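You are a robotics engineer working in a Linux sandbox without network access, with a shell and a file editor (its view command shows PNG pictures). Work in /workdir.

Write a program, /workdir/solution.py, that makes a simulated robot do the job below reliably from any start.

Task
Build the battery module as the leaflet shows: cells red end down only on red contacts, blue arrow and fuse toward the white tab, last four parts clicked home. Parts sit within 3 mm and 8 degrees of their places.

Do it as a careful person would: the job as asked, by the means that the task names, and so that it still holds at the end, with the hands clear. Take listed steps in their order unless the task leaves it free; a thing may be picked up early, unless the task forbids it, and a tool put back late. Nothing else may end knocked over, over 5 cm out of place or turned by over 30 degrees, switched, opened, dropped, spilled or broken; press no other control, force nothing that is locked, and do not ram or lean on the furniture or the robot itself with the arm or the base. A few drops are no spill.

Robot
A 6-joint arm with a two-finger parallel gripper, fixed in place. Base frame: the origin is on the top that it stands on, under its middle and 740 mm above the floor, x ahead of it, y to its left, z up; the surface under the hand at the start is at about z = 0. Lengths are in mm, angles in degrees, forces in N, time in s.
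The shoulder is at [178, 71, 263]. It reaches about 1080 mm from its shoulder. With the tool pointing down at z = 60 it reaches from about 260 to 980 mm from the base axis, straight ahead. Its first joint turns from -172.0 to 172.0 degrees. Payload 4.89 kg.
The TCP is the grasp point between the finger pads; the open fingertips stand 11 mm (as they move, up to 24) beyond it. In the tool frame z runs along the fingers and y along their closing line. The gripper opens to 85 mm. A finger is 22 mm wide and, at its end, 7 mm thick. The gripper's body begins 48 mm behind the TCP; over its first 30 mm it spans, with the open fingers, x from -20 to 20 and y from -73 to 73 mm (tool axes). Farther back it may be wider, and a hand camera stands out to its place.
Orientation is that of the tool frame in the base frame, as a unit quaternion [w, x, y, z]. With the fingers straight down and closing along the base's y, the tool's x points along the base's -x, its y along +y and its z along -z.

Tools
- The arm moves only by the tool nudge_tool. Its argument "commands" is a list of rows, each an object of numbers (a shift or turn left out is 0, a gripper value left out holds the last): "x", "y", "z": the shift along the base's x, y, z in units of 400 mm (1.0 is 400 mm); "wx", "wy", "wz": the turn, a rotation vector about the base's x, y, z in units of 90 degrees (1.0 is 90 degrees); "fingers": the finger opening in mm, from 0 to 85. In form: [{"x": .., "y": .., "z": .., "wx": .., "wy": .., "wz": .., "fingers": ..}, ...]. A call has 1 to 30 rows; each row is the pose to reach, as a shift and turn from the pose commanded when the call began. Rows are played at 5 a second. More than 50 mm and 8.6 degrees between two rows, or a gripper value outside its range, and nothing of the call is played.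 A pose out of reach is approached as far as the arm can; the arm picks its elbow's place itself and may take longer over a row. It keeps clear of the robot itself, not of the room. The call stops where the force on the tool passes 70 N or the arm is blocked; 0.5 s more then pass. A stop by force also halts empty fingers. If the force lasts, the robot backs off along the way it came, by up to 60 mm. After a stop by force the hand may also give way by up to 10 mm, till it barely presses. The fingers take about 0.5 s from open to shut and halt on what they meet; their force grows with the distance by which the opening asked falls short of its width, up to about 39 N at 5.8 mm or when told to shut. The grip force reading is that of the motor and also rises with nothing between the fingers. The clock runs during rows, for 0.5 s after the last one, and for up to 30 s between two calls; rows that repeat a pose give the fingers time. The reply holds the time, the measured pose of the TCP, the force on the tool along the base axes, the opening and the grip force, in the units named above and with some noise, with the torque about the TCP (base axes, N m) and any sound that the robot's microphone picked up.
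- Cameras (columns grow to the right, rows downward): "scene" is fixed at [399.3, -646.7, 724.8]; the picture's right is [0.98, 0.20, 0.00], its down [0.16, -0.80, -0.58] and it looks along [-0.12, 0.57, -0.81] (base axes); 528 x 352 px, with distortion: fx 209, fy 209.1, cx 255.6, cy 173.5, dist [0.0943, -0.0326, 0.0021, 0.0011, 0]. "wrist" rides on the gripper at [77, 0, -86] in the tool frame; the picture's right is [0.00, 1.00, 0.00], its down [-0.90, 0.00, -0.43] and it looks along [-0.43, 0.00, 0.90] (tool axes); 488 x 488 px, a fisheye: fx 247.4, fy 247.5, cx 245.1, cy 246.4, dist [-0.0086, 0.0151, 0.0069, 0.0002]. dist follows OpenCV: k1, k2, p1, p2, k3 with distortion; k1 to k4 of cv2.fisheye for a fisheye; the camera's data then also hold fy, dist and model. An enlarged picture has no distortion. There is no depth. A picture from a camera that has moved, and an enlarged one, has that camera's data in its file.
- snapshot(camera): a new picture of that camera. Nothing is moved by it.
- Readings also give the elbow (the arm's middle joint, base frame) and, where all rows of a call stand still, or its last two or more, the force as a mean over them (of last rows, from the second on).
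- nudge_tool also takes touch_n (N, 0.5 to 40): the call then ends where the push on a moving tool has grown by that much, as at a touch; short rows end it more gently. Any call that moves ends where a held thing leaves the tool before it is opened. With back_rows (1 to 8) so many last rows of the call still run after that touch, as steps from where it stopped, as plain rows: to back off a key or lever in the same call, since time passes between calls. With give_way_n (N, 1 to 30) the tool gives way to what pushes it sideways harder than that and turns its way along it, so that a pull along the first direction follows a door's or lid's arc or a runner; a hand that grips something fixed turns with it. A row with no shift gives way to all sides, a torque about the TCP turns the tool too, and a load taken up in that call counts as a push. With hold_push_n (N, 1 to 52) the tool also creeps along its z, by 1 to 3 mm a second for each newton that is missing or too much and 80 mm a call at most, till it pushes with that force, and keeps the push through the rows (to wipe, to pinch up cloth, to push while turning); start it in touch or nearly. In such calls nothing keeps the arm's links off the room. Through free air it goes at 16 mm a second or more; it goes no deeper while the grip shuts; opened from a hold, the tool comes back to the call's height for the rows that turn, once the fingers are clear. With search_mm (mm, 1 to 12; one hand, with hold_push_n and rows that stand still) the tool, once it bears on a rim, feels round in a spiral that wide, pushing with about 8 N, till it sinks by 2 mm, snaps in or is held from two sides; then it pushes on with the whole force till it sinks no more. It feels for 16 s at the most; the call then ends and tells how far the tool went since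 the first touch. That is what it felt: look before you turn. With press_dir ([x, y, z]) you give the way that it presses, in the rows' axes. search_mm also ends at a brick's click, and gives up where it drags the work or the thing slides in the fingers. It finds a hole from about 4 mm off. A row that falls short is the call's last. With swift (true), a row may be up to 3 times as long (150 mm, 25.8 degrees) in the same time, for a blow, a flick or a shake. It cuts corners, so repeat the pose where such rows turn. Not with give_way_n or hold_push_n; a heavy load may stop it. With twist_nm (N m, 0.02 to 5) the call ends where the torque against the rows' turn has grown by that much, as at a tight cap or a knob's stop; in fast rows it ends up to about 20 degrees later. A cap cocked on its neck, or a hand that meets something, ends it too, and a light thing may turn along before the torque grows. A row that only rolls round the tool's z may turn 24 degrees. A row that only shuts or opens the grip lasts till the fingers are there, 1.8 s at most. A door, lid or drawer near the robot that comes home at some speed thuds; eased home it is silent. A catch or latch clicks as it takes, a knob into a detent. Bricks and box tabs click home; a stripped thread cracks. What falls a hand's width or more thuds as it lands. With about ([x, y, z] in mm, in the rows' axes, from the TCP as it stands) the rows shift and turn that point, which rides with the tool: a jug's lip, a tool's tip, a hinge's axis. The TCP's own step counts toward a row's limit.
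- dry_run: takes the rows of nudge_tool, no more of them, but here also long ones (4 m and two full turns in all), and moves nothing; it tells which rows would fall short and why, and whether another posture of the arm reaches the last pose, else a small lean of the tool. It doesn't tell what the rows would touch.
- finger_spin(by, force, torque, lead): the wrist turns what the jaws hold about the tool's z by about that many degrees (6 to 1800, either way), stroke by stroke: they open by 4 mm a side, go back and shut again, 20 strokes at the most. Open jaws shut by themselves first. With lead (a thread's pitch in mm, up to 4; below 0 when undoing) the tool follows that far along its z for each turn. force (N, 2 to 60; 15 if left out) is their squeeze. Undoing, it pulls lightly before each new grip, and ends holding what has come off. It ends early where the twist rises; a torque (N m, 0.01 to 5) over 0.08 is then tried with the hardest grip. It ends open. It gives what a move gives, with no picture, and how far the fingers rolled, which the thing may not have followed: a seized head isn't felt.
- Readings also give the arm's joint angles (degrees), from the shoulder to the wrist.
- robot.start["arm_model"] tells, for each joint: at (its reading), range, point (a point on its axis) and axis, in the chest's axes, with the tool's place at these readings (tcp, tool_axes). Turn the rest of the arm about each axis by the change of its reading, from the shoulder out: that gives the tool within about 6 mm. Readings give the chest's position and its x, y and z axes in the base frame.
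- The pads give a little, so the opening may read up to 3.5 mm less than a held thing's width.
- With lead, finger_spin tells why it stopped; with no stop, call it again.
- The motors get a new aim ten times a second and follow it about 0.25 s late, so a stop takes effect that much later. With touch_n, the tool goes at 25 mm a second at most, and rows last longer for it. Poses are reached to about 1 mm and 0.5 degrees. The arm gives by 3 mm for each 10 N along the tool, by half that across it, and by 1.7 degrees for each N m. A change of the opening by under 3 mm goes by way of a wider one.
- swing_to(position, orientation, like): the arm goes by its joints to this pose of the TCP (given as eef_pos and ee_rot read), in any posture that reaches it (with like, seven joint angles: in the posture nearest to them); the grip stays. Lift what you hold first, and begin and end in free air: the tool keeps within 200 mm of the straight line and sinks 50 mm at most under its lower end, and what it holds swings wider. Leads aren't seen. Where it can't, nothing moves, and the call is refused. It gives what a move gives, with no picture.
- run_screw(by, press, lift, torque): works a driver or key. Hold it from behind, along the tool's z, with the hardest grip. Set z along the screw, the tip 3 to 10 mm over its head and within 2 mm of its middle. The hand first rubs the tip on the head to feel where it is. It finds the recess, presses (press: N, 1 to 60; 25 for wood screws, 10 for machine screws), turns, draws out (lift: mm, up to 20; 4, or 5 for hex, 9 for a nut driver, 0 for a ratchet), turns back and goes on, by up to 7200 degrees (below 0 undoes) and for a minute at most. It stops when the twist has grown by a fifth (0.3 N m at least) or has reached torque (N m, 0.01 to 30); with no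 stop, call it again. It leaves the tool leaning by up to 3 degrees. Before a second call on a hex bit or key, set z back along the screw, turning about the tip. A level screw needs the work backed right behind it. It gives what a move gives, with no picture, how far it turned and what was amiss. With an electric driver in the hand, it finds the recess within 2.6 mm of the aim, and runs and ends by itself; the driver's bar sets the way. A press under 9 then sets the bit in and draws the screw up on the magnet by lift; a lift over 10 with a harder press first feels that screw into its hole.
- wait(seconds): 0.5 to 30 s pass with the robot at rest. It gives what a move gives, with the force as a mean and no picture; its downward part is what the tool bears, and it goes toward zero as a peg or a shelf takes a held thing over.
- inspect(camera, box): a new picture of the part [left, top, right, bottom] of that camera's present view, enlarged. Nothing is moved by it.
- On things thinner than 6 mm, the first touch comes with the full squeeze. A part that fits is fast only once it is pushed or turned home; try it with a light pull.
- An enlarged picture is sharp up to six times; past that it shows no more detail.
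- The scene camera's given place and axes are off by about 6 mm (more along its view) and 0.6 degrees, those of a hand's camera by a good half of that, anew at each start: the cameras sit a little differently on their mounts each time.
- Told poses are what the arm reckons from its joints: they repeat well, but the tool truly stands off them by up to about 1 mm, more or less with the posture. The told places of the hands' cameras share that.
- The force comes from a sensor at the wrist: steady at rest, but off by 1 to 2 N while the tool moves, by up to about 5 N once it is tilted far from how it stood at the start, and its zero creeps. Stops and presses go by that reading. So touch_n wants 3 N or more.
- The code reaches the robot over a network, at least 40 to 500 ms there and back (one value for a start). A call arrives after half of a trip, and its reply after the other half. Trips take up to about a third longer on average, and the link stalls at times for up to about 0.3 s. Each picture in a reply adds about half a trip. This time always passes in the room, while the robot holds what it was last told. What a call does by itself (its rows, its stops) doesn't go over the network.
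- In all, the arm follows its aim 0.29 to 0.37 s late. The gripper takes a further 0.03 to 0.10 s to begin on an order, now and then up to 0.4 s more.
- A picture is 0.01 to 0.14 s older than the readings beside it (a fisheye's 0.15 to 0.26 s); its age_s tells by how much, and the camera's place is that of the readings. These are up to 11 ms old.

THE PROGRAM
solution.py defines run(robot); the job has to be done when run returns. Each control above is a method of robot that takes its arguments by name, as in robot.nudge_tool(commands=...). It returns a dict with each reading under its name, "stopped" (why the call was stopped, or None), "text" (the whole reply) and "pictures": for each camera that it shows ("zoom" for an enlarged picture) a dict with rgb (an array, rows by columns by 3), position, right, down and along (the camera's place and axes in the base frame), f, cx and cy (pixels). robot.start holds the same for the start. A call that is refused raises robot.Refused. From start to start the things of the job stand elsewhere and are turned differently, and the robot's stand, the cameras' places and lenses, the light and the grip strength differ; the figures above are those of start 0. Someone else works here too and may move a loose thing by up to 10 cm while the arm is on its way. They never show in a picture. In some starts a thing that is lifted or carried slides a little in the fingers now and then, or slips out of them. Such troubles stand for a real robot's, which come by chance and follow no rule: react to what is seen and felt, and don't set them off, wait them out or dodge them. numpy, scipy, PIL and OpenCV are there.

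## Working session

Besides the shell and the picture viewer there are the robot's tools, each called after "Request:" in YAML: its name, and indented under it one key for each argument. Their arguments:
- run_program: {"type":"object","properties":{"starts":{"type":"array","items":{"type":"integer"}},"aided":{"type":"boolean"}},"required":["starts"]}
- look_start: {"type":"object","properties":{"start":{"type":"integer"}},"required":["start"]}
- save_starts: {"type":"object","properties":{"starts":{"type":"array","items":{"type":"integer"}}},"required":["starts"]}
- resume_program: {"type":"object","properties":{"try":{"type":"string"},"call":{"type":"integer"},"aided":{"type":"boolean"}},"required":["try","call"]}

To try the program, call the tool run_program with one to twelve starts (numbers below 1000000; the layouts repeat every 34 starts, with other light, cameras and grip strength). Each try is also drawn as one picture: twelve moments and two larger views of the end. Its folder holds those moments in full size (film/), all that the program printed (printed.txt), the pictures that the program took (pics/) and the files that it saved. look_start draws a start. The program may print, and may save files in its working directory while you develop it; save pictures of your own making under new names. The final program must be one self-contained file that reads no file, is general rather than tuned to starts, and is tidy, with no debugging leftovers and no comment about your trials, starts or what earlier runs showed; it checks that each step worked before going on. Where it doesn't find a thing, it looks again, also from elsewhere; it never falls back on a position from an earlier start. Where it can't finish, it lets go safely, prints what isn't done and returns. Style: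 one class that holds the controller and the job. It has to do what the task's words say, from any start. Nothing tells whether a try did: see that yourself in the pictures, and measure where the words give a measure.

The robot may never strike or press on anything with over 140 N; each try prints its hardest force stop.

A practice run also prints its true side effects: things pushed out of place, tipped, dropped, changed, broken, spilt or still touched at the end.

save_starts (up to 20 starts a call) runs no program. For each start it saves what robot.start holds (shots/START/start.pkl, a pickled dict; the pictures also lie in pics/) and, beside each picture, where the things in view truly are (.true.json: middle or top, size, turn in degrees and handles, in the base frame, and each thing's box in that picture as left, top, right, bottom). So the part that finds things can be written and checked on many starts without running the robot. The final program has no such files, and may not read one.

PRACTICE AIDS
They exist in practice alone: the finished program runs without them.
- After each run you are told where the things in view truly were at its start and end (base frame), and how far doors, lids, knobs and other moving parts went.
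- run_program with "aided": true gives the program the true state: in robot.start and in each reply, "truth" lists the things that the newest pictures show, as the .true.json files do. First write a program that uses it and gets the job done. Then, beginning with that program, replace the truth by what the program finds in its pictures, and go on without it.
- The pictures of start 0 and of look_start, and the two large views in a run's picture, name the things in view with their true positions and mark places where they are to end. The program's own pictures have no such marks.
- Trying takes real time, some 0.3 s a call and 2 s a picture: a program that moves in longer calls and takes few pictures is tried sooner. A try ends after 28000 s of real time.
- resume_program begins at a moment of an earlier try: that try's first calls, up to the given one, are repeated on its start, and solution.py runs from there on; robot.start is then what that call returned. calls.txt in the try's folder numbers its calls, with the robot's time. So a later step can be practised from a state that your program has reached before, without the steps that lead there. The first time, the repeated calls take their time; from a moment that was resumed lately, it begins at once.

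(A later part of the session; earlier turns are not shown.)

```bash
cd /workdir; cat dev/p5_arm.py dev/p6_motion.py
```

```text
# ---------------------------------------------------------------- the arm and the hand, as balls

SHOULDER = np.array([60.0, 0.0, 263.0])
UPPER_ARM, FOREARM, WRIST_SIDE, WRIST_LINK, TOOL_LENGTH = 425.0, 392.0, 134.0, 100.0, 242.0
ROLL_LIMIT = 170.0
STAND = [block(-130, 152, -220, 146, 68, 100), disc(75, 100, 335, SHOULDER[:2]), disc(28, 100, 1200, (-82, -170))]
OPEN = 85.0


def tip_length(opening):
    """How far the fingertips stand beyond the TCP."""
    return float(np.interp(opening, [0, 14, 26, 40, 60, 85], [24.1, 24.4, 23.9, 22.6, 18.8, 10.7]))


def finger_solids(opening):
    tip, inner = tip_length(opening), max(opening, 0.0) / 2
    parts = ((11.5, inner - 0.3, inner + 9, tip - 38, tip + 0.5), (14, inner + 3, inner + 32, tip - 60, tip - 24))
    return [block(-w, w, *sorted((side * y0, side * y1)), z0, z1) for w, y0, y1, z0, z1 in parts for side in (1, -1)] \
        + [block(-21, 21, -74, 74, -150, -47)]


def hand_balls(opening):
    """Rows of x, y, z, radius and the room that the ball should have, in the tool's frame."""
    tip, inner = tip_length(opening), opening / 2
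    finger = [(x, inner + 3.6, tip - back, 3.6, 3) for x in (-7.6, 0, 7.6) for back in (3.6, 12, 20)]
    finger += [(x, inner + 8, tip - 30, 8, 4) for x in (-5, 5)]
    finger += [(0, inner + 18, tip - 46, 14, 5), (0, inner / 2 + 38, -64, 16, 8), (0, inner / 3 + 10, -58, 20, 8)]
    body = [(0, 0, z, 40, 12) for z in (-100, -130, -165, -200)]
    cameras = [(84, 0, -98, 23, 12), (55, 0, -110, 14, 12), (-52, 0, -90, 26, 12)]
    return np.array(finger + [(x, -y, z, r, room) for x, y, z, r, room in finger] + body + cameras, float)


def grip_of(frame, at, yaw, lean, spare):
    """The tool's pose for a pinch on a part that rests in frame.

    Where the floor keeps leaning tips short of the point, the hand goes on till the pads' low corners are beside it.
    """
    slant = np.radians(abs(lean))
    depth = min(at.depth, (at.point[2] - at.floor - 11.0 * np.sin(slant)) / np.cos(slant))
    onward = shift(*polar(2.0 * max(-depth, 0.0) * np.sign(lean), yaw))
    pose = frame @ onward @ hand(*at.point, yaw, lean) @ shift(z=depth - tip_length(at.width))
    return Record(pose=pose, at=at, lean=lean, opening=at.width + spare,
                  pivot=shift(*carry(inverse(pose) @ frame, at.point)))


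def least_gap(grip):
    """Fingers that read less than this hold nothing."""
    return max(grip.at.width - 4.5, grip.at.width / 3)


def grips_of(kind, pose):
    frame = footing(kind, pose)
    return [grip_of(frame, at, yaw, lean, spare) for at in PINCHES.get((kind, rest_of(pose)), ())
            for yaw in at.yaws for lean in at.leans for spare in at.spares]


def posture(poses):
    """For a stack of tool poses: whether the arm reaches each, the last joint's angle and the links' balls."""
    ahead = poses[:, :3, 2]
    wrist = poses[:, :3, 3] - TOOL_LENGTH * ahead
    out = wrist - SHOULDER
    radius = np.hypot(out[:, 0], out[:, 1])
    swing = np.arctan2(out[:, 1], out[:, 0]) - np.arcsin(np.minimum(WRIST_SIDE / np.maximum(radius, 1.0), 1.0))
    side = np.column_stack([-np.sin(swing), np.cos(swing), np.zeros(len(poses))])
    link = unit(np.cross(ahead, side))
    bend = wrist - WRIST_LINK * link
    chord = bend - WRIST_SIDE * side - SHOULDER
    span = np.linalg.norm(chord, axis=1, keepdims=True)
    along = (UPPER_ARM ** 2 - FOREARM ** 2 + span ** 2) / (2 * span)
    across = np.sqrt(np.maximum(UPPER_ARM ** 2 - along ** 2, 0.0))
    elbow = SHOULDER + along * unit(chord) + across * np.cross(unit(chord), side)
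    facing = -poses[:, :3, 0]
    roll = np.degrees(np.arctan2(-np.sum(np.cross(facing, link) * ahead, axis=1), np.sum(facing * link, axis=1)))
    reached = (span[:, 0] > 170) & (span[:, 0] < UPPER_ARM + FOREARM - 8) & (radius > WRIST_SIDE + 60)
    centres = [wrist, wrist - 50 * link, bend, bend - 65 * side, bend - 130 * side]
    centres += [elbow + share * (SHOULDER + chord - elbow) for share in np.linspace(0, 0.85, 6)]
    radii = [52, 46, 52, 50, 56] + [60] + [46] * 5
    return reached & (np.abs(roll) < ROLL_LIMIT), roll, np.stack(centres, axis=1), np.array(radii, float)


def within_reach(pose):
    """The pose, drawn in toward the shoulder as far as the arm's length asks."""
    inward = np.append(unit(SHOULDER[:2] - pose[:2, 3]), 0.0)
    options = [pose] + [shift(*(inward * length)) @ pose for length in range(15, 150, 15)]
    return options[np.argmax(posture(np.array(options))[0])]


def leaning(pose):
    """A tool pose as the rotation vector that leans it from straight down, and its yaw before that."""
    lean = unit(np.cross([0.0, 0.0, -1.0], pose[:3, 2])) * (180.0 - tilt(pose))
    return lean, bearing(-(turn(*-lean) @ pose)[:3, 0])


def straight(start, goal, step=45.0, step_turn=8.0):
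    """The poses after start on the direct way to the goal."""
    move, twist = spot(goal) - spot(start), rotation_vector(goal @ inverse(start))
    count = max(1, int(np.ceil(max(np.linalg.norm(move) / step, np.linalg.norm(twist) / step_turn))))
    poses = []
    for share in np.arange(1, count + 1) / count:
        poses.append(turn(*(twist * share)) @ start)
        poses[-1][:3, 3] = spot(start) + move * share
    return poses


def swing_round(start, goal, bulge):
    """The poses after start on a way round the first joint that keeps the last joint within its range."""
    ends = []
    for pose, roll in zip((start, goal), posture(np.array([start, goal]))[1]):
        out, (lean, yaw) = spot(pose) - SHOULDER, leaning(pose)
        azimuth = bearing(out)
        plain_yaw = azimuth - 15.0 - roll
        ends.append(np.array([np.hypot(out[0], out[1]), azimuth, pose[2, 3], plain_yaw + wrap(yaw - plain_yaw), *lean]))
    change = ends[1] - ends[0]
    length = np.linalg.norm([abs(change[0]) + 3 * bulge, np.radians(change[1]) * (max(ends[0][0], ends[1][0]) + bulge),
                             change[2]])
    count = max(1, int(np.ceil(max(length / 45.0, np.linalg.norm(change[3:]) / 7.5))))
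    poses = []
    for share in np.arange(1, count + 1) / count:
        radius, azimuth, z, yaw, *lean = ends[0] + change * share
        place = SHOULDER[:2] + polar(radius + bulge * np.sin(np.pi * share), azimuth)
        poses.append(shift(*place, z) @ turn(*lean) @ hand(0, 0, 0, yaw))
    return poses


def rows_between(start, poses):
    """The rows of nudge_tool for these poses, with the turn carried on past half a circle."""
    rows, before = [], np.zeros(3)
    for pose in poses:
        twist = rotation_vector(pose @ inverse(start))
        before = min(twist, twist - 360.0 * unit(twist), key=lambda option: np.linalg.norm(option - before))
        values = np.append((spot(pose) - spot(start)) / 400.0, before / 90.0)
        rows.append(dict(zip(("x", "y", "z", "wx", "wy", "wz"), map(float, values))))
    return rows


# ---------------------------------------------------------------- the job

def step_of(kind, on, at, entry, slack, rest=UP, clear=0.0, click=0.0):
    """The part goes to at in the frame of the part named on.

    It is felt in from entry above that, and is past all that it can catch on at slack.  The hand lets go
    at clear above it at the latest.  click is the hardest push for a part that snaps in.
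    """
    return Record(kind=kind, on=on, at=at, entry=entry, slack=slack, rest=rest, clear=clear, click=click)


STEPS = [step_of("cell", "base", (*POCKETS[k], CONTACT_Z), 24, 2.5) for k in (1, 3, 5)] \
    + [step_of("cell", "base", (*POCKETS[k], CONTACT_Z), 70, 2.5, DOWN, clear=14) for k in (0, 2, 4)] \
    + [step_of("cell", "base", (*POCKETS[6], CONTACT_Z), 70, 2.5, clear=14),
       step_of("bus plate", "base", (0, 0, CONTACT_Z + 56.5), 13, 2.8),
       step_of("sleeve", "bus plate", (0, 0, 12), 47, 4),
       step_of("board", "bus plate", (0, 0, 38), 21, 4),
       step_of("cap", "board", (0, 0, 2.5), 18, 5, click=26),
       step_of("fuse", "board", (25, 0, 4.3), 16, 8, clear=5, click=14),
       step_of("case", "base", (0, 0, RIM_Z), 133, 4, click=26),
       step_of("lid", "case", (0, 0, 129.5), 14, 4, clear=14, click=26)]
PRESS_POINTS = {"cap": (0, 0, 18), "fuse": (0, 0, 33), "case": (0, 42, 136), "lid": (0, 0, 14)}
SIDE_STEPS = [polar(radius, way) for radius in (1.2, 2.4) for way in (0, 180, 90, 270)]
FURNITURE = ("leaflet", "rack", "rest", "fuse block")
LOOKOUTS = [(50, 240), (50, 0), (50, -240), (190, 130), (190, -130), (-70, 130), (-70, -130), (50, 430), (50, -430)]
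HOVER, LIFT, TRIES = 45.0, 18.0, 7


class ModuleBuilder:
    """The controller and the job.  A step that goes wrong raises RuntimeError and is tried anew."""

    def __init__(self, robot):
        self.robot = robot
        self.reading = robot.start
        self.aim = self.tool
        self.opening = OPEN
        self.lens = make_view(robot.start["pictures"]["wrist"])
        self.mount = inverse(self.tool) @ self.lens.pose
        self.mount_error = np.eye(4)
        self.steps = list(STEPS)
        self.base = None
        self.chart = None
        self.fixed = []
        self.things = []
        self.built = []
        self.held = None
        self.left_at = None
        self.snaps = 0
        self.failures = 0
        self.chance = np.random.default_rng(0)

    # ------------------------------------------------------------ readings and plain moves

    @property
    def tool(self):
        w, x, y, z = self.reading["ee_rot"]
        pose = shift(*self.reading["eef_pos"])
        pose[:3, :3] = Rotation.from_quat([x, y, z, w]).as_matrix()
        return pose

    @property
    def force(self):
        return np.array(self.reading["wrist_force"])

    @property
    def gap(self):
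        return self.reading["finger_gap"]

    def ask(self, control, **arguments):
        """Calls one of the robot's controls, and keeps count of the parts heard to snap in and to pop out."""
        try:
            reply = getattr(self.robot, control)(**arguments)
        except self.robot.Refused as refusal:
            raise RuntimeError(f"the robot refused: {refusal}") from refusal
        for line in reply["text"].splitlines():
            if line.startswith("heard:"):
                self.snaps += line.count("snap") - line.count("pop")
                print('DBG', line, self.snaps, control)  #DBG
        return reply

    def play(self, poses, **options):
        """Moves through poses that lie a row apart.  Returns whether the last one was reached."""
        for first in range(0, len(poses), 30):
            part = poses[first:first + 30]
            rows = [{**row, "fingers": float(self.opening)} for row in rows_between(self.aim, part)]
            self.reading = self.ask("nudge_tool", commands=rows, **options)
            cut = bool(self.reading["stopped"]) or "out of reach" in self.reading["text"]
            self.aim = self.tool if cut else part[-1]
            if self.held and self.gap < least_gap(self.held.grip):
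                kind, self.held = self.held.kind, None
                raise RuntimeError(f"the {kind} has left the fingers")
            if cut:
                return False
        return True

    def arrive(self, poses):
        """Plays a way through free air.  It ends with a short row, which the arm meets most exactly, and a rest."""
        goal, before = poses[-1], ([self.aim] + poses)[-2]
        back = spot(before) - spot(goal)
        last = shift(*(3.0 * unit(back) if np.linalg.norm(back) > 3.0 else (0, 0, 3.0))) @ goal
        if not self.play(poses[:-1] + [last, goal, goal]):
            raise RuntimeError(f"the arm did not get there ({self.reading['stopped'] or 'out of reach'})")
        if np.linalg.norm(self.force) < 6:
            self.aim = self.tool

    def move(self, goal, step=45.0):
        self.arrive(straight(self.aim, goal, step))

    def feel(self, goal, push=5.0, step=4.0, slow=8.0):
        """Moves toward the goal, the last stretch slowly.  Returns whether it touched something on the way."""
        ahead = spot(goal) - spot(self.aim)
        near = shift(*(-unit(ahead) * slow)) @ goal
        fast = straight(self.aim, near, step) if np.linalg.norm(ahead) > slow + 2 else []
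        return not self.play(fast + straight(([self.aim] + fast)[-1], goal, 1.6), touch_n=push)

    def creep(self, floor, limit, unloaded):
        """Goes straight down bit by bit, till the tool is at floor, a snap or pop is heard, or it pushes with limit."""
        snaps = self.snaps
        for _ in range(50):
            if self.tool[2, 3] <= floor or self.snaps != snaps or self.force[2] - unloaded > limit:
                break
            self.play([shift(z=-0.8) @ self.aim])
            print('DBG creep', round(self.tool[2, 3] - floor, 1), self.force - [0, 0, unloaded])  #DBG

    def ease_off(self):
        self.play([shift(z=max(self.tool[2, 3] - self.aim[2, 3], 0.0)) @ self.aim] * 2)

    def set_fingers(self, opening):
        self.opening = min(opening, OPEN)
        self.play([self.aim] * 3)

    def back_off(self, length=HOVER):
        self.move(self.aim @ shift(z=-length), 15)

    def withdraw(self):
        """Goes into free air, straight up or, with an empty hand, back along the fingers if there is more room."""
        self.aim = self.tool
        ways = [[shift(*(way * length)) @ self.aim for length in range(10, 260, 10)]
                for way in ([np.array([0, 0, 1.0])] + ([] if self.held else [-self.aim[:3, 2]]))]
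        rooms = [np.minimum(self.free_room(way), 1.5) for way in ways]
        best = int(np.argmax([room[:10].sum() for room in rooms]))
        self.play(ways[best][:max(np.argmax(rooms[best]), 2) + 1])

    # ------------------------------------------------------------ planning ways

    def obstacles(self, but=None, wary=False):
        """wary widens the tall loose things by as far as someone may have moved them."""
        found = [(thing.pose, thing.solids) for thing in self.fixed + self.things + self.built if thing is not but]
        for thing in self.things if wary else ():
            if thing.kind in ("cell", "case") and rest_of(thing.pose) != SIDE:
                solid = thing.solids[-1]
                found.append((shift(*thing.pose[:2, 3]), [disc(solid.half[0] + 100, 0, solid.upper[0, 2] + RACK_Z)]))
        return found + [(np.eye(4), STAND)]

    def room(self, poses, opening, load=None, but=None, wary=False):
        """For each tool pose, the least clearance as a share of what it should be: 1 is enough."""
        poses = np.array(poses)
        reached, _, links, radii = posture(poses)
        balls = hand_balls(opening)
        off_table = balls[:, 4] > 3
        if load is not None:
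            balls, off_table = np.vstack([balls, load]), np.append(off_table, np.zeros(len(load), bool))
        centres = np.concatenate([np.einsum("nij,bj->nbi", poses[:, :3, :3], balls[:, :3]) + poses[:, None, :3, 3],
                                  links], axis=1)
        gaps = np.where(np.append(off_table, np.ones(len(radii), bool)), centres[..., 2], np.inf)
        for pose, solids in self.obstacles(but, wary):
< truncated lines 303-313 >
...ack([rim[::3 if solid.round else 1] for solid in self.held.solids for rim in (solid.lower, solid.upper)])
        load = np.column_stack([carry(self.held.in_hand, rims), np.tile([3.0, 10.0], (len(rims), 1))])
        return self.room(poses, self.held.grip.at.width, load, wary=wary)

    def in_reach(self, poses):
        picks = np.unique(np.linspace(0, len(poses) - 1, 30).round().astype(int))
        reply = self.ask("dry_run", commands=rows_between(self.aim, [poses[k] for k in picks]))
        return "fall short" not in reply["text"]

    def way_to(self, goal, wary):
        """The lowest clear way: back along the fingers, round the first joint, and in along the fingers."""
        start = self.aim
        needed = np.clip(self.free_room([start, goal]).min() - 0.15, -9.0, 1.0)
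        lowest, far, checks = min(start[2, 3], goal[2, 3]), apart(start, goal) > 120, 0
        for rise, bulge in sorted(itertools.product(range(0, 400, 25), (0, 80, 160)), key=lambda pair: pair[0] + pair[1]):
            up, over = (within_reach(pose @ shift(z=(lowest + rise - pose[2, 3]) / min(pose[2, 2], -0.5)))
                        if lowest + rise > pose[2, 3] else pose for pose in (start, goal))
            crossing = swing_round(up, over, bulge)
            if self.free_room(crossing, far and wary).min() < (1.0 if rise or far else needed):
                continue
            way = (straight(start, up) if up is not start else []) + crossing \
                + (straight(over, goal) if over is not goal else [])
            if self.free_room([pose for a, b in zip([start] + way, way) for pose in straight(a, b, 16.0)]).min() >= needed:
                if self.in_reach(way):
                    return way
                checks += 1
                print('DBG dry run falls short', rise, bulge, spot(goal))  #DBG
                if checks == 5:
                    break
        return None

    def travel(self, *goals):
        """Goes to the first of the goals that a clear way leads to, and returns its number."""
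        for wary, (number, goal) in itertools.product((True, False), enumerate(goals[:6])):
            way = self.way_to(goal, wary)
            if way is not None:
                if number or not wary: print('DBG travel option', number, wary)  #DBG
                self.arrive(way)
                return number
        print('DBG no way', spot(self.aim), [spot(g) for g in goals[:3]], self.free_room([self.aim, *goals[:6]]))  #DBG
        raise RuntimeError("there is no clear way")

    def effort(self, goals):
        """How far the last joint has to turn for each goal, with a charge for the ends of its range."""
        rolls = posture(np.array([self.aim, *goals]))[1]
        return np.abs(rolls[1:] - rolls[0]) + 4 * np.maximum(np.abs(rolls[1:]) - 140, 0)

    def scatter(self, size, count):
        """Random numbers that grow with the failures at this step, so that no try repeats the one before."""
        return self.chance.uniform(-size, size, count) * min(self.failures, 4)

    # ------------------------------------------------------------ looking

    def take_picture(self, picture):
        view = make_view(picture, self.mount_error)
        view.screens = [(self.tool, finger_solids(self.gap))]
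        return view

    def snapshot(self):
        view = self.take_picture(self.ask("snapshot", camera="wrist")["pictures"]["wrist"])
        if self.held:
            view.screens.append((self.tool @ self.held.in_hand, self.held.solids))
        return view

    def close_up(self, shape, pose, margin=8.0):
        """An enlarged picture of the place where this shape should be."""
        points = carry(pose, np.vstack([rim for solid in shape.solids for rim in (solid.lower, solid.upper)]))
        self.lens.pose = self.tool @ self.mount @ self.mount_error
        pixels = project(self.lens, points)
        nearest = np.linalg.norm(points - spot(self.lens.pose), axis=1).min()
        half = max(np.ptp(pixels, axis=0).max() / 2 + margin * self.lens.focal[0] / nearest, 30.0)
        size = np.array(self.lens.rgb.shape[1::-1])
        middle = np.clip((pixels.min(axis=0) + pixels.max(axis=0)) / 2, 40, size - 40)
        box = [*np.maximum(middle - half, 0), *np.minimum(middle + half, size)]
        reply = self.ask("inspect", camera="wrist", box=[int(round(edge)) for edge in box])
        return self.take_picture(reply["pictures"]["zoom"])

    def overview(self, place, facing):
        """A wide picture from high above the place, or from as near to that as the arm gets."""
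        middle = SHOULDER[:2] + polar(600, 0.8 * bearing(place - SHOULDER[:2]))
        goals = [hand(*(place + share * (middle - place) + polar(self.mount[0, 3], yaw)), 340, yaw)
                 for share in (0.0, 0.2, 0.4, 0.6) for yaw in facing + np.array([180, 0, 150, 210])]
        if not self.held:
            self.opening = OPEN
        self.travel(*(goal for goal, room in zip(goals, self.free_room(goals)) if room >= 1))
        return self.snapshot()

    def look_from_above(self, thing, height):
        """Brings the hand so far over the thing's top, where nothing hides it from the camera."""
        shape = SHAPES[thing.kind]
        middle = carry(thing.pose, [0, 0, shape.height / 2])
        top = max(carry(thing.pose, solid.upper)[:, 2].max() for solid in shape.solids)
        goals = [hand(*middle[:2], top, yaw, lean) @ shift(z=-height) for lean in (0, 15, -15, 30, -30, 45, -45)
                 for yaw in range(0, 360, 30)]
        self.opening = OPEN
        cost = self.effort(goals) + 15 * np.array([180 - tilt(goal) for goal in goals]) + self.scatter(60, len(goals))
        points, screens = carry(thing.pose, shape.solids[0].upper[::3]), self.screens_near(thing)
        ranked = [k for k in np.argsort(cost) if self.free_room([goals[k]])[0] >= 1][:24]
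        ranked.sort(key=lambda k: cost[k] + 1500 * np.mean(hidden(points, spot(goals[k] @ self.mount), screens)))
        self.travel(*(goals[k] for k in ranked))

    def screens_near(self, thing):
        others = [other for other in self.things + self.built if other is not thing and other.kind not in FURNITURE]
        return [(other.pose, other.solids) for other in others if apart(other.pose, thing.pose) < 160] + [(np.eye(4), STAND[:1])]

    def find_base(self):
        """The base's rough pose, from where the hand is or from an arc of places round the robot."""
        self.move(shift(z=340 - self.aim[2, 3]) @ self.aim)
        for azimuth in (None, *(bearing(spot(self.aim)) + change for change in (0, 35, -35, 70, 105, -70))):
            try:
                view = self.snapshot() if azimuth is None else self.overview(polar(560, azimuth), azimuth + 90)
            except RuntimeError:
                continue
            for _, pose in matches(make_chart([view], shift(*view.pose[:2, 3]), (450, 450)), BASE_PATTERN, 1, 0.6):
                return pose
        raise RuntimeError("the base is not to be seen")

    def set_up(self):
        """Finds the base and the things round it, and measures on the base how the camera sits on the hand."""
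        self.mount_error, self.fixed = np.eye(4), []
        self.base = self.find_base()
        views = [self.overview(carry(self.base, [*place, 0])[:2], bearing(self.base[:3, 0])) for place in LOOKOUTS[:3]]
        for _, pose in matches(make_chart(views, self.base, (120, 120)), BASE_PATTERN, 1, 0.5):
            self.base = pose
        self.take_stock(views)
        x, y = self.base[:2, 3]
        straight_on = bearing(spot(self.base) - SHOULDER) - 15
        rolls = np.array([135, 45, -45, -135]) * np.sign(posture(self.aim[None])[1][0] + 0.01)
        close = []
        for roll, z in zip(rolls, (200, 110, 200, 110)):
            goals = [hand(x, y, z + more, straight_on - roll + change) for more in (0, 40, 80) for change in (0, 20, -20)]
            self.travel(*(goal for goal, room in zip(goals, self.free_room(goals)) if room >= 1.5))
            close.append(self.close_up(SHAPES["base"], self.base))
        self.base, self.mount_error, support = calibrate(close, self.base)
        print('DBG cal', round(support, 2), spot(self.base), bearing(self.base[:3, 0]), spot(self.mount_error), rotation_vector(self.mount_error))  #DBG
        if support < 0.6:
            raise RuntimeError("the base's contacts are not to be made out")
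        for view in views:
            view.pose = view.pose @ self.mount_error
        self.fixed = []
        self.take_stock(views)
        self.survey(views)

    def take_stock(self, views):
        """Finds the parts that are not built in yet, and what else stands on the table."""
        astray = [thing for thing in self.things if thing.floor]
        known = self.fixed + astray + ([self.held] if self.held else [])
        wanted = Counter([step.kind for step in self.steps] + list(FURNITURE)) - Counter(thing.kind for thing in known)
        leaflets = [thing for thing in self.fixed if thing.kind == "leaflet"]
        self.chart = make_chart(views, self.base, (420, 630))
        hide(self.chart, np.eye(4), STAND)
        hide(self.chart, self.base, SHAPES["fixture"].solids[1:])
        for thing in leaflets + astray + self.built:
            hide(self.chart, thing.pose, thing.solids)
        found = find_things(self.chart, wanted, 0.6 if self.failures < 3 else 0.45)
        self.fixed = [thing_at("fixture", self.base)] + leaflets + [thing for thing in found if thing.kind == "leaflet"]
        self.things = astray + [thing for thing in found if thing.kind != "leaflet"]
        print('DBG stock', [(t.kind, *carry(t.pose, [0, 0, SHAPES[t.kind].height / 2])[:2].round().astype(int).tolist(), round(t.score, 2)) for t in found if t.score < 0.85 or len(self.built) == 99], 'missing', dict(wanted - Counter(thing.kind for thing in found)))  #DBG

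    def survey(self, views=()):
        """Looks the table over, from more places as long as a tall thing or the next part is missing."""
        views = list(views)
        for count in range(3, len(LOOKOUTS) + 1, 2):
            if len(views) < count:
                places = [carry(self.base, [*place, 0])[:2] + self.scatter(15, 2) for place in LOOKOUTS[len(views):count]]
                for place in sorted(places, key=lambda place: np.linalg.norm(place - self.aim[:2, 3])):
                    views.append(self.overview(place, bearing(self.base[:3, 0])))
                self.take_stock(views)
            found = self.things + ([self.held] if self.held else [])
            missing = Counter(step.kind for step in self.steps) - Counter(thing.kind for thing in found)
            if len(self.fixed) > 1 and not set(missing) & {"cell", "case", *(step.kind for step in self.steps[:1])}:
                break

    def check_table(self, but=None):
        """Makes sure that the loose things near the hand still lie where they did."""
        view = self.snapshot()
        for thing in self.things:
            if thing is not but and thing.kind not in FURNITURE and thing.pattern:
                colour, z, points, enough = thing.pattern.patches[0]
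                points = carry(upright(footing(thing.kind, thing.pose)), np.column_stack([points, 0 * points[:, 0] + z])[::7])
                eye, pixels = spot(view.pose), project(view, points)
                screens = self.screens_near(thing) + view.screens
                seen = (unit(eye - points)[:, 2] > 0.6) & (np.linalg.norm(pixels - view.centre, axis=1) < view.focal[0])
                seen &= within(view, pixels) & ~hidden(points, eye, screens)
                if seen.mean() > 0.9 and sample(colour_classes(view)[colour], pixels[seen]).max() < 0.3:
                    raise RuntimeError(f"the {thing.kind} has been moved")

    def locate(self, thing, views, span=15.0):
        """Fits a loose thing's shape to close pictures; it may lie askew on something."""
        shape, rest, screens = SHAPES[thing.kind], rest_of(thing.pose), self.screens_near(thing)
        lying = resting(thing.kind, rest)
        place = footing(thing.kind, thing.pose)
        if span:
            yaws = range(0, 360 if rest == SIDE else max(shape.period, 1), 10)
            guesses = [standing(*place[:2, 3], thing.floor, yaw) @ lying for yaw in yaws]
            place = scan(views, shape, guesses, span, 2.5, screens) @ inverse(lying)
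        level = upright(place)
        level[2, 3] = thing.floor
        fits = [fit(views, shape, level @ lying, [4, 4, 0, 0, 0, 8], level, screens=screens)]
        if thing.kind == "cell" and rest != SIDE and not thing.floor:
            eye = spot(views[-1].pose)
            raised = shift(*(RACK_Z * (eye - spot(level)) / (eye[2] - 50))) @ level
            raised[2, 3] = RACK_Z
            fits.append(fit(views, shape, raised @ lying, [4, 4, 0, 0, 0, 0], level, screens=screens))
        pose, support = max(fits, key=lambda result: result[1])
        if support < 0.8 and thing.kind != "case":
            starts = [place] + [level @ shift(z=4) @ turn(*polar(9, way)) for way in range(0, 360, 90)]
            for start in starts[:5 if thing.kind in ("board", "fuse") or rest == SIDE else 1]:
                askew = fit(views, shape, start @ lying, [5, 5, 6, 9, 9, 8], start, (4, 3, 2, 2, 1.2, 0.8, 0.8), screens)
                if askew[1] > support + 0.06:
                    pose, support = askew[0], askew[1] - 0.05
        self.debug('locate', thing.kind, views, pose, support, screens, [round(f[1], 2) for f in fits])  #DBG
        if support < 0.3 or painted(views[-1], shape, pose) < 0.4:
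            thing.floor = 0.0
            raise RuntimeError(f"the {thing.kind} is not where it was seen")
        thing.pose = pose

    def look_in_hand(self):
        """Measures how the held part sits between the fingers, where it may have slid or swung."""
        held, shape = self.held, SHAPES[self.held.kind]
        guess, pivot = self.tool @ held.in_hand, self.tool @ held.grip.pivot
        view = self.close_up(shape, guess, 10)
        spread = [2, 1, 2, 1, 3, 1] if held.kind == "case" else [1.5, 0.5, 1.5, 0.4, 3, 0.5]
        slides = {(0.0, 0.0, 0.0)} | {tuple(np.round(way * length)) for way in (pivot[:3, 2], -np.eye(3)[2]) for length in (5, 10)}
        fits = []
        for slide, swing in itertools.product(slides, (0, 7, -7)):
            frame = shift(*slide) @ pivot
            pose, support = fit([view], shape, frame @ turn(y=swing) @ inverse(pivot) @ guess, spread, frame, (3, 2, 1.2, 0.8, 0.8))
            fits.append((support - 0.01 * np.linalg.norm(slide) - 0.006 * abs(swing), pose))
        support, pose = max(fits, key=lambda result: result[0])
        self.debug('in hand', held.kind, [view], pose, support, (), spot(inverse(self.tool) @ pose) - spot(held.in_hand), rotation_vector(inverse(self.tool) @ pose @ inverse(held.in_hand)))  #DBG
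        if support < 0.25:
            raise RuntimeError(f"the {held.kind} is not to be made out in the hand")
        held.in_hand = inverse(self.tool) @ pose
```

```bash
cd /workdir; cat dev/p7_job.py dev/hooks.py; sed -n 138,156p dev/p6_motion.py
```

```text
    # ------------------------------------------------------------ taking and setting down

    def rank_grips(self, thing, goals):
        """The grips that there is room for, best first; those that also suit one of the goals come before all others."""
        grips = grips_of(thing.kind, thing.pose)
        if not grips:
            raise RuntimeError(f"the {thing.kind} lies so that it cannot be gripped")
        rooms = np.zeros(len(grips))
        for opening in {grip.opening for grip in grips}:
            picks = [k for k, grip in enumerate(grips) if grip.opening == opening]
            poses = [pose for k in picks for pose in (grips[k].pose, grips[k].pose @ shift(z=-20), grips[k].pose @ shift(z=-HOVER),
                                                      shift(z=LIFT) @ grips[k].pose)]
            rooms[picks] = self.room(poses, opening, but=thing).reshape(-1, 4).min(axis=1)
        efforts, ranked = self.effort([grip.pose for grip in grips]), []
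        for grip, room, effort, luck in zip(grips, rooms, efforts, self.scatter(0.4, len(grips))):
            if room > 0:
                grip.room, grip.suits = room, room > 0.4 and bool(self.seats_for(thing.kind, inverse(grip.pose) @ thing.pose, grip, goals))
                grip.cost = (0 if grip.suits else 5 + abs(grip.lean) / 20) + 6 * max(1 - room, 0) - 0.4 * min(room, 2) \
                    + effort / 200 - (grip.opening - grip.at.width) / 12 + grip.at.charge + luck
                if thing.kind == "fuse" and grip.suits:
                    grip.cost += abs(grip.lean - 33) / 30
                ranked.append(grip)
        return sorted(ranked, key=lambda grip: grip.cost)

    def seats_for(self, kind, in_hand, grip, goals):
        """Those of the goals that a part can be brought to as it is held, best first."""
        steep = 63 if kind == "fuse" else 14
        goals = [goal for goal in goals if 180 - tilt(goal @ inverse(in_hand)) < steep]
        if not goals or (kind == "cell" and (grip.lean or (len(self.built) >= 3 and grip.at.point[2] < 55))):
            return []
        tools = [shift(z=self.steps[0].clear) @ goal @ inverse(in_hand) for goal in goals]
        rooms = self.room(tools, grip.at.width + 6)
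        costs = self.effort(tools) - 60 * np.minimum(rooms, 2)
        return [goals[k] for k in np.argsort(costs) if rooms[k] >= 0.8]

    def squeeze(self, thing, grip):
        """Shuts the fingers and makes sure that they have the part."""
        self.set_fingers(0.0)
        if not least_gap(grip) < self.gap < grip.at.width + 2.5:
            self.set_fingers(0.0)
        if not least_gap(grip) < self.gap < grip.at.width + 2.5:
            print('DBG missed gap', self.gap, self.force)  #DBG
            self.set_fingers(grip.opening)
            raise RuntimeError(f"the fingers missed the {thing.kind}")
        in_hand = inverse(self.tool) @ thing.pose
        in_hand[1, 3] -= (inverse(self.tool) @ grip.pose)[1, 3]
        self.things = [other for other in self.things if other is not thing]
        self.held = Record(kind=thing.kind, solids=thing.solids, grip=grip, in_hand=in_hand)

    def take(self, thing, goals):
        """Looks closely at a part and picks it up.  Returns whether the grip suits the goals."""
        self.look_from_above(thing, 110)
        self.check_table(but=thing)
        views = [self.close_up(SHAPES[thing.kind], thing.pose, 16)]
        self.locate(thing, views)
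        grips = self.rank_grips(thing, goals)[:8]
        grip = grips[self.travel(*(grip.pose @ shift(z=-HOVER) for grip in grips))]
        print('DBG grip', thing.kind, 'lean', grip.lean, 'room', round(grip.room, 2), 'suits', grip.suits, 'open', grip.opening)  #DBG
        on_part = inverse(thing.pose) @ grip.pose
        self.locate(thing, views + [self.close_up(SHAPES[thing.kind], thing.pose)], span=0)
        grip.pose = thing.pose @ on_part
        self.opening = grip.opening
        self.move(grip.pose @ shift(z=-HOVER + 8))
        if self.feel(grip.pose, slow=5) and np.linalg.norm(spot(self.tool) - spot(grip.pose)) > 2.5:
            raise RuntimeError(f"the fingers met something on the way to the {thing.kind}")
        self.squeeze(thing, grip)
        self.move(shift(z=LIFT) @ self.aim, 8)
        return grip.suits

    def let_go(self, spare=8.0):
        """Opens the fingers a little.  Returns the part, at the pose where it was left."""
        held, self.held = self.held, None
        thing = thing_at(held.kind, self.tool @ held.in_hand)
        self.set_fingers(held.grip.at.width + spare)
        return thing

    def set_down(self, pose):
        """Lowers the held part to this pose on the table and opens the fingers round it."""
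        self.look_in_hand()
        tool = pose @ inverse(self.held.in_hand)
        self.move(shift(z=7) @ tool, 15)
        if not self.feel(shift(z=-4) @ tool, 3.5, slow=11) or self.tool[2, 3] > tool[2, 3] + 4:
            raise RuntimeError(f"the {self.held.kind} did not come down on the table")
        thing = self.let_go()
        thing.pose = pose
        self.things.append(thing)
        return thing

    def regrip(self, thing, before, grip):
        """Turns the open fingers about a part that rests between them, and takes it again."""
        pivots = straight(self.aim @ before.pivot, grip.pose @ grip.pivot, 6.0, 6.0)
        poses = [shift(z=2.5) @ pivot @ inverse(grip.pivot) for pivot in pivots]
        if not self.play(poses + [grip.pose] * 2):
            raise RuntimeError(f"the fingers met something at the {thing.kind}")
        self.squeeze(thing, grip)

    def plan_turns(self, place, rest):
        """The stations at which the held part is set down at place and gripped anew, till it rests as wanted.

        Each has the part's pose, the tool's pose that sets it down, and the next grip.
        """
        held, kind = self.held, self.held.kind
        now = rest_of(hand(0, 0, 0, 0, held.grip.lean) @ held.in_hand)
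        frame = footing(kind, hand(0, 0, 0, 0, held.grip.lean) @ held.in_hand)
        pose = place @ turn(z=bearing(frame[:3, 0])) @ resting(kind, now)
        stations = [Record(pose=pose, tool=pose @ inverse(held.in_hand), grip=None)]
        while rest is not None and rest_of(pose) != rest:
            lying = rest_of(pose) == SIDE
            forward = not lying or ((pose[:3, 2] @ place[:3, 0] > 0) == (rest == DOWN))
            height, middle = LYING[kind]
            end = max(middle - 18, 0)
            point = (-end if forward else end, 0, height) if lying else (0, 0, middle + end)
            lean = (38 if lying else 50) if forward else -42
            grip = grip_of(place, pinch(point, 2 * height, 4, 1.5, ()), 0, lean, 8)
            stations[-1].grip = grip
            turned = turn(*(place[:3, 1] * (90 if forward else -90))) @ pose
            turned[:3, 3] += spot(place) - spot(footing(kind, turned))
            stations.append(Record(pose=turned, tool=turned @ inverse(pose) @ grip.pose, grip=None))
            pose = turned
        return stations

    def rearrange(self, rest=None):
        """Sets the held part down on an open stretch of the table, and turns it over there till it rests as wanted."""
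        chart, kind = self.chart, self.held.kind
        table = chart_map(chart, "table", 0)[..., 0] > 0.6
        clear = cv2.distanceTransform(np.pad(table, 1).astype(np.uint8), cv2.DIST_L2, 3)[1:-1, 1:-1] * GRID
        points, clear = chart.points[::10, ::10].reshape(-1, 3), clear[::10, ::10].ravel()
        for thing in self.things:
            clear = np.minimum(clear, distance(thing.solids, carry(inverse(thing.pose), points)))
        radius = np.linalg.norm(points[:, :2] - SHOULDER[:2], axis=1)
        cost = np.linalg.norm(points - spot(self.base), axis=1) + 0.3 * np.linalg.norm(points[:, :2] - self.aim[:2, 3], axis=1) \
            + 4 * np.maximum(100 - clear, 0) + 3 * np.maximum(np.abs(radius - 590) - 150, 0) + self.scatter(30, len(points))
        options = []
        for k in [k for k in np.argsort(cost) if clear[k] > SHAPES[kind].solids[0].half[0] + 30][:60]:
            for yaw in range(0, 360, 45):
                stations = self.plan_turns(standing(*points[k, :2], 0, yaw), rest)
                tools = [station.tool for station in stations] + [station.grip.pose for station in stations[:-1]]
                lifted = [shift(z=12) @ tool for tool in tools] + [tools[len(stations) - 1] @ shift(z=-HOVER)]
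                room = self.room(lifted, self.held.grip.opening).min()
                if room >= 1.2:
                    options.append((cost[k] + self.effort(tools).max() - 80 * min(room, 2), stations))
            if len(options) > 24:
                break
        plans = [stations for _, stations in sorted(options, key=lambda option: option[0])]
        stations = plans[self.travel(*(shift(z=HOVER) @ stations[0].tool for stations in plans))]
        self.check_table()
        for station, following in zip(stations, stations[1:] + [None]):
            before = self.held.grip
            thing = self.set_down(station.pose)
            if following:
                self.regrip(thing, before, station.grip)
                raised = [shift(z=25) @ tool @ station.grip.pivot for tool in (self.aim, following.tool)]
                raised[0][2, 3] = raised[1][2, 3] = max(raised[0][2, 3], raised[1][2, 3])
                self.arrive(straight(self.aim, raised[0] @ inverse(station.grip.pivot), 12)
                            + [pivot @ inverse(station.grip.pivot) for pivot in straight(*raised)])
        self.set_fingers(self.opening + 8)
        self.back_off()
        return thing

    def fetch(self, step, goals):
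        """Takes a part for the step, so that it can be brought to one of the goals."""
        def trouble(thing):
            turns = {step.rest: 0, SIDE: 1 if step.rest == DOWN else 3}.get(rest_of(thing.pose), 2 if step.rest == DOWN else 4)
            return 1000 * turns + apart(thing.pose, self.base) + self.scatter(150, 1)[0] - 9000 * bool(thing.floor)

        if not any(thing.kind == step.kind for thing in self.things):
            raise RuntimeError(f"no {step.kind} is to be seen")
        thing = min((thing for thing in self.things if thing.kind == step.kind), key=trouble)
        for _ in range(3):
            if self.take(thing, goals):
                return
            thing = self.rearrange(step.rest if step.kind in ("cell", "sleeve", "cap") else None)
        raise RuntimeError(f"the {step.kind} could not be gripped as it is needed")

    # ------------------------------------------------------------ building

    def goals_for(self, step):
        """The poses that the step's part may end in: all turns of it that look the same."""
        under = self.base if step.on == "base" else next(thing.pose for thing in self.built if thing.kind == step.on)
        return [under @ standing(*step.at, yaw) @ resting(step.kind, step.rest)
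                for yaw in range(0, 360, SHAPES[step.kind].period or 15)]

    def way_in(self, step, tool):
        """The tool's poses from the step's entry to where the hand has done its part."""
        if step.kind == "case":
            stack = next(thing.pose for thing in self.built if thing.kind == "board")
            over_stack = shift(*(spot(stack) - spot(self.base))[:2]) @ tool
            return [shift(z=step.entry) @ over_stack, shift(z=48) @ over_stack, shift(z=20) @ tool, shift(z=step.slack) @ tool]
        stop = step.slack if step.click else -3.0
        if step.kind == "cell" and step.clear:
            tips = carry(tool, [[side * 11, 0, tip_length(self.gap)] for side in (1, -1)])[:, 2].min()
            stop = CONTACT_Z + SHAPES["cell"].height + 1.5 - tips
        return [shift(z=step.entry) @ tool, shift(z=stop) @ tool]

    def enter(self, step, tool, way, unloaded):
        """Feels the held part along its way in.  Returns whether it got past all that it can catch on."""
        if step.kind == "fuse":
            self.creep(way[-1][2, 3], 4.0, unloaded)
        elif step.kind == "case":
            for pose in way:
                if self.feel(pose, 4.0, 2.4):
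                    break
        else:
            self.feel(way[-1], 6.0, slow=step.slack + 4)
        print('DBG felt', spot(self.tool) - spot(tool), self.force, bool(self.reading["stopped"]))  #DBG
        return self.tool[2, 3] < (way[-1][2, 3] + 1.0 if step.click else max(way[-1][2, 3], tool[2, 3]) + step.slack)

    def insert(self, step, goals):
        """Brings the held part over its place and feels it in.  Where it catches: looks again, then tries to the sides."""
        held, snaps = self.held, self.snaps
        seats = self.seats_for(step.kind, held.in_hand, held.grip, goals)
        self.left_at = goals[0]
        self.left_at = seats[self.travel(*(shift(z=step.entry + 12) @ seat @ inverse(held.in_hand) for seat in seats))]
        for aside in [None, None] + SIDE_STEPS:
            if aside is None:
                self.look_in_hand()
            tool = self.base @ shift(*(() if aside is None else aside)) @ inverse(self.base) @ self.left_at @ inverse(held.in_hand)
            entry, *way = self.way_in(step, tool)
            self.move(entry, 15)
            unloaded = self.force[2]
            entered = self.enter(step, tool, way, unloaded)
            if entered and step.click and self.snaps == snaps:
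                self.creep(tool[2, 3] - 6, step.click, unloaded)
            if self.snaps < snaps:
                raise RuntimeError("a part has popped out")
            if entered or self.snaps > snaps:
                self.ease_off()
                return
            self.play(straight(self.aim, shift(z=entry[2, 3] + 3 - self.aim[2, 3]) @ self.aim, 8))
        raise RuntimeError(f"the {step.kind} does not go in")

    def inspect_built(self, step, goal):
        """Makes sure that the step's part sits in its place, and measures it and the part that it has moved along."""
        shape, views = SHAPES[step.kind], []
        thing = thing_at(step.kind, goal)
        top, screens = carry(goal, [0, 0, shape.height * (step.rest == UP)]), self.screens_near(thing)
        under = next((other for other in self.built if other.kind == step.on and step.on != "case"), None)
        self.opening = OPEN
        self.built.append(thing)
        try:
            for yaws in ((0, 30, -30), (120, -120, 90, -90)):
                self.travel(*(hand(*top[:2], top[2] + 90, leaning(self.aim)[1] + yaw) for yaw in yaws))
                views.append(self.close_up(SHAPES[under.kind], under.pose) if under else self.close_up(shape, goal))
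                starts = [scan(views, shape, [shift(z=z) @ goal], span, 1.5, screens) for z, span in ((0, 0), (0, 3), (6, 9), (14, 9))]
                fits = [fit(views, shape, start, [1.5, 1.5, 1.5, 1.5, 1.5, 3], screens=screens) for start in starts]
                pose, support = max(fits, key=lambda result: result[1] - 0.008 * np.linalg.norm(spot(result[0]) - spot(goal)))
                off, askew = spot(pose) - spot(goal), np.linalg.norm(rotation_vector(pose @ inverse(goal)))
                self.debug('built', step.kind, views, pose, support, screens, off, rotation_vector(pose @ inverse(goal)))  #DBG
                seated = support > 0.4 and np.linalg.norm(off[:2]) < (4.5 if under else 3.5) and abs(off[2]) < 3.5 and askew < 7
                if seated:
                    break
        finally:
            self.built.pop()
        self.left_at = None
        if not seated:
            if support > 0.5:
                self.things.append(thing_at(step.kind, pose, floor=footing(step.kind, pose)[2, 3]))
            raise RuntimeError(f"the {step.kind} does not sit in its place")
        thing.pose = shift(*spot(pose)) @ shift(*-spot(goal)) @ goal
        if step.kind in ("bus plate", "board"):
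            thing.pose = upright(pose)
        if under:
            screens, shape = [(thing.pose, thing.solids)], SHAPES[under.kind]
            pose, support = fit(views, shape, scan(views, shape, [under.pose], 3, 1.5, screens), [1.5, 1.5, 0.3, 0, 0, 2], screens=screens)
            print('DBG under', under.kind, round(support, 2), spot(pose) - spot(under.pose), spot(pose) - spot(self.base), round(bearing(pose[:3, 0]) - bearing(self.base[:3, 0]), 1))  #DBG
            if support > 0.4:
                under.pose = pose
        self.built.append(thing)

    def secure(self):
        """Presses with the fingertips on the parts that should have snapped in, as long as one of the snaps is lacking."""
        due = [(step, thing) for step, thing in zip(STEPS, self.built) if step.click]
        for step, thing in due[-1:] if len(due) > 2 else due:
            if self.snaps < len(due):
                point, self.opening = spot(thing.pose) + self.base[:3, :3] @ PRESS_POINTS[thing.kind], 0.0
                goals = [hand(*point[:2], point[2] + tip_length(0) + 10, bearing(self.base[:3, 0]) + yaw) for yaw in (0, 180)]
                self.travel(*(goals[k] for k in np.argsort(self.effort(goals))))
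                unloaded = self.force[2]
                self.move(shift(z=-5) @ self.aim)
                self.creep(self.aim[2, 3] - 12, step.click + 2 * self.failures, unloaded)
                self.back_off(30)
        if self.snaps < len(due):
            raise RuntimeError("a part has not clicked home")

    def build(self):
        """Does the next step, or as much of it as is left after a mishap."""
        step = self.steps[0]
        if self.left_at is None:
            self.secure()
            goals = self.goals_for(step)
            self.fetch(step, goals)
            self.insert(step, goals)
            self.let_go(6.0)
            self.back_off(30)
        self.inspect_built(step, self.left_at)
        self.steps.pop(0)

    def recover(self):
        """Goes into free air, looks the table over anew, and frees the hand."""
        if self.left_at is not None and (self.held or apart(self.tool, self.base) > 120):
            self.left_at = None
        self.withdraw()
        if self.chart and self.steps:
            self.survey()
        if self.held:
            self.rearrange()

    def persist(self, action):
        """Tries an action till it works, with a recovery after each failure."""
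        for self.failures in range(TRIES):
            try:
                if self.failures:
                    self.recover()
                return action()
            except RuntimeError as trouble:
                print(f"Trouble: {trouble}.")
        raise RuntimeError("too many tries have failed")

    def park(self):
        """Sets down what is still in the hand, and lifts the open hand clear."""
        for action in (self.withdraw, self.rearrange if self.held else None, self.lower_and_release, self.withdraw):
            try:
                if action:
                    action()
            except RuntimeError as trouble:
                print(f"Trouble: {trouble}.")

    def lower_and_release(self):
        """Lowers a part that is still held till it touches what is under it, and lets go."""
        if self.held:
            self.feel(shift(z=-self.aim[2, 3]) @ self.aim)
            self.let_go()

    def run(self):
        try:
            self.persist(self.set_up)
            while self.steps:
                self.persist(self.build)
            self.persist(self.secure)
            print("The module is built.")
        except RuntimeError as trouble:
            undone = [step.kind for step in self.steps] or ["the last click"]
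            print(f"Given up, as {trouble}.  Not done: {', '.join(undone)}.")
        self.park()


def run(robot):
    ModuleBuilder(robot).run()


# ---- development hooks (not part of the final program)
import pickle, time
np.set_printoptions(precision=1, suppress=True, linewidth=200)
_N = [0]; _T = [0]
_TR = [[]]
_ask = ModuleBuilder.ask
def _as(self, control, **arguments):
    r = _ask(self, control, **arguments)
    if control in ('inspect', 'snapshot'):
        _TR[0] = r.get('truth') or []
    return r
ModuleBuilder.ask = _as
def _true(kind, c, tight):
    ts = [t for t in _TR[0] if kind.split()[-1] == t['name'].split()[-1]]
    if not ts:
        return ''
    t = min(ts, key=lambda t: np.linalg.norm(np.array(t['centre']) - c))
    return f"| true-est {np.array(t['centre']) - c} tilt {t['tilt']} yaw {t['yaw']}"
def _debug(self, what, kind, views, pose, support, screens, *more):
    _N[0] += 1
    shape = SHAPES[kind]
    v = views[-1]
    a = v.rgb.copy()
    for u in outline(v, shape, pose, [*screens, *v.screens])[1]:
        cv2.circle(a, (int(round(u[0] * 16)), int(round(u[1] * 16))), 14, (255, 255, 0), -1, cv2.LINE_AA, 4)
    cv2.putText(a, f'{_N[0]} {what} {kind} {support:.2f}', (4, 18), 0, 0.6, (255, 0, 255), 2)
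    cv2.imwrite(f'd{_N[0]:03d}.jpg', a[:, :, ::-1])
    if what != 'locate' or len(views) > 1 or support < 0.6: pickle.dump(dict(what=what, kind=kind, views=[{k: x for k, x in vars(w).items() if k not in ('slopes', 'classes')} for w in views], pose=pose, screens=screens, tool=self.tool,
                     held=self.held), open(f'd{_N[0]:03d}.pkl', 'wb'))
    c = carry(pose, [0, 0, shape.height / 2])
    print(f'DBG {_N[0]} t{self.reading["time"]:.0f} {what} {kind} {support:.2f}', c, 'tilt', round(tilt(pose), 1), *more, _true(kind, c, 0))
ModuleBuilder.debug = _debug
_squeeze = ModuleBuilder.squeeze
def _sq(self, thing, grip):
    _squeeze(self, thing, grip)
    print('DBG squeeze gap', self.gap, 'F', self.force, 'off', spot(inverse(self.tool) @ grip.pose))
ModuleBuilder.squeeze = _sq
_play = ModuleBuilder.play
def _pl(self, poses, **options):
    try:
        return _play(self, poses, **options)
    finally:
        t = self.reading['text']; _T[0] = self.reading['time']
        if (self.reading['stopped'] and 'touch_n' not in options) or 'out of reach' in t:
            print('DBG reply', self.reading['time'], spot(self.tool), self.force, self.gap, extra(self.reading))
ModuleBuilder.play = _pl
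import builtins
_log = open('log.txt', 'w')
def print(*a):
    builtins.print(*a, file=_log, flush=True)
    if not str(a[0]).startswith('DBG'):
        builtins.print(*a, '@', _T[0])
_build = ModuleBuilder.build
def _bd(self):
    state = {k: v for k, v in vars(self).items() if k not in ('robot', 'reading', 'chart', 'lens')}
    if not self.failures:
        pickle.dump(state, open(f'state{len(self.built):02d}.pkl', 'wb'))
    print('DBG STEP', len(self.built), self.steps[0].kind, 't', self.reading['time'])
    return _build(self)
ModuleBuilder.build = _bd
KNOWN = ('time', 'eef_pos', 'ee_rot', 'wrist_', 'finger_gap', 'gripper_force', 'joint angles', 'elbow', 'chest', 'joints allow', 'mean force')
def extra(reading):
    return [l[:110] for l in reading['text'].split('\n') if not l.startswith(KNOWN)]
def truth(self, *names):
    r = self.robot.snapshot(camera='scene')
    print('DBG truth', [(t['name'].split()[-1], *map(int, t['centre']), int(t['yaw']), t['tilt']) for t in r.get('truth', []) if any(n in t['name'] for n in names)])
                                  links], axis=1)
        gaps = np.where(np.append(off_table, np.ones(len(radii), bool)), centres[..., 2], np.inf)
        for pose, solids in self.obstacles(but, wary):
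            reach = 130 + max(np.linalg.norm(np.abs(solid.middle) + solid.half) for solid in solids)
            near = np.sum((centres - pose[:3, 3]) ** 2, axis=-1) < reach ** 2
            gaps[near] = np.minimum(gaps[near], distance(solids, carry(inverse(pose), centres[near])))
        share = (gaps - np.append(balls[:, 3], radii)) / np.append(balls[:, 4], np.full(len(radii), 20.0))
        return np.where(reached, np.minimum(share.min(axis=1), 3.0), -9.0)

    def free_room(self, poses, wary=False):
        """The room for the hand as it is now, with what it holds."""
        if self.held is None:
            return self.room(poses, self.opening, wary=wary)
        rims = np.vstack([rim[::3 if solid.round else 1] for solid in self.held.solids for rim in (solid.lower, solid.upper)])
        load = np.column_stack([carry(self.held.in_hand, rims), np.tile([3.0, 10.0], (len(rims), 1))])
        return self.room(poses, self.held.grip.at.width, load, wary=wary)

    def in_reach(self, poses):
        picks = np.unique(np.linspace(0, len(poses) - 1, 30).round().astype(int))
```

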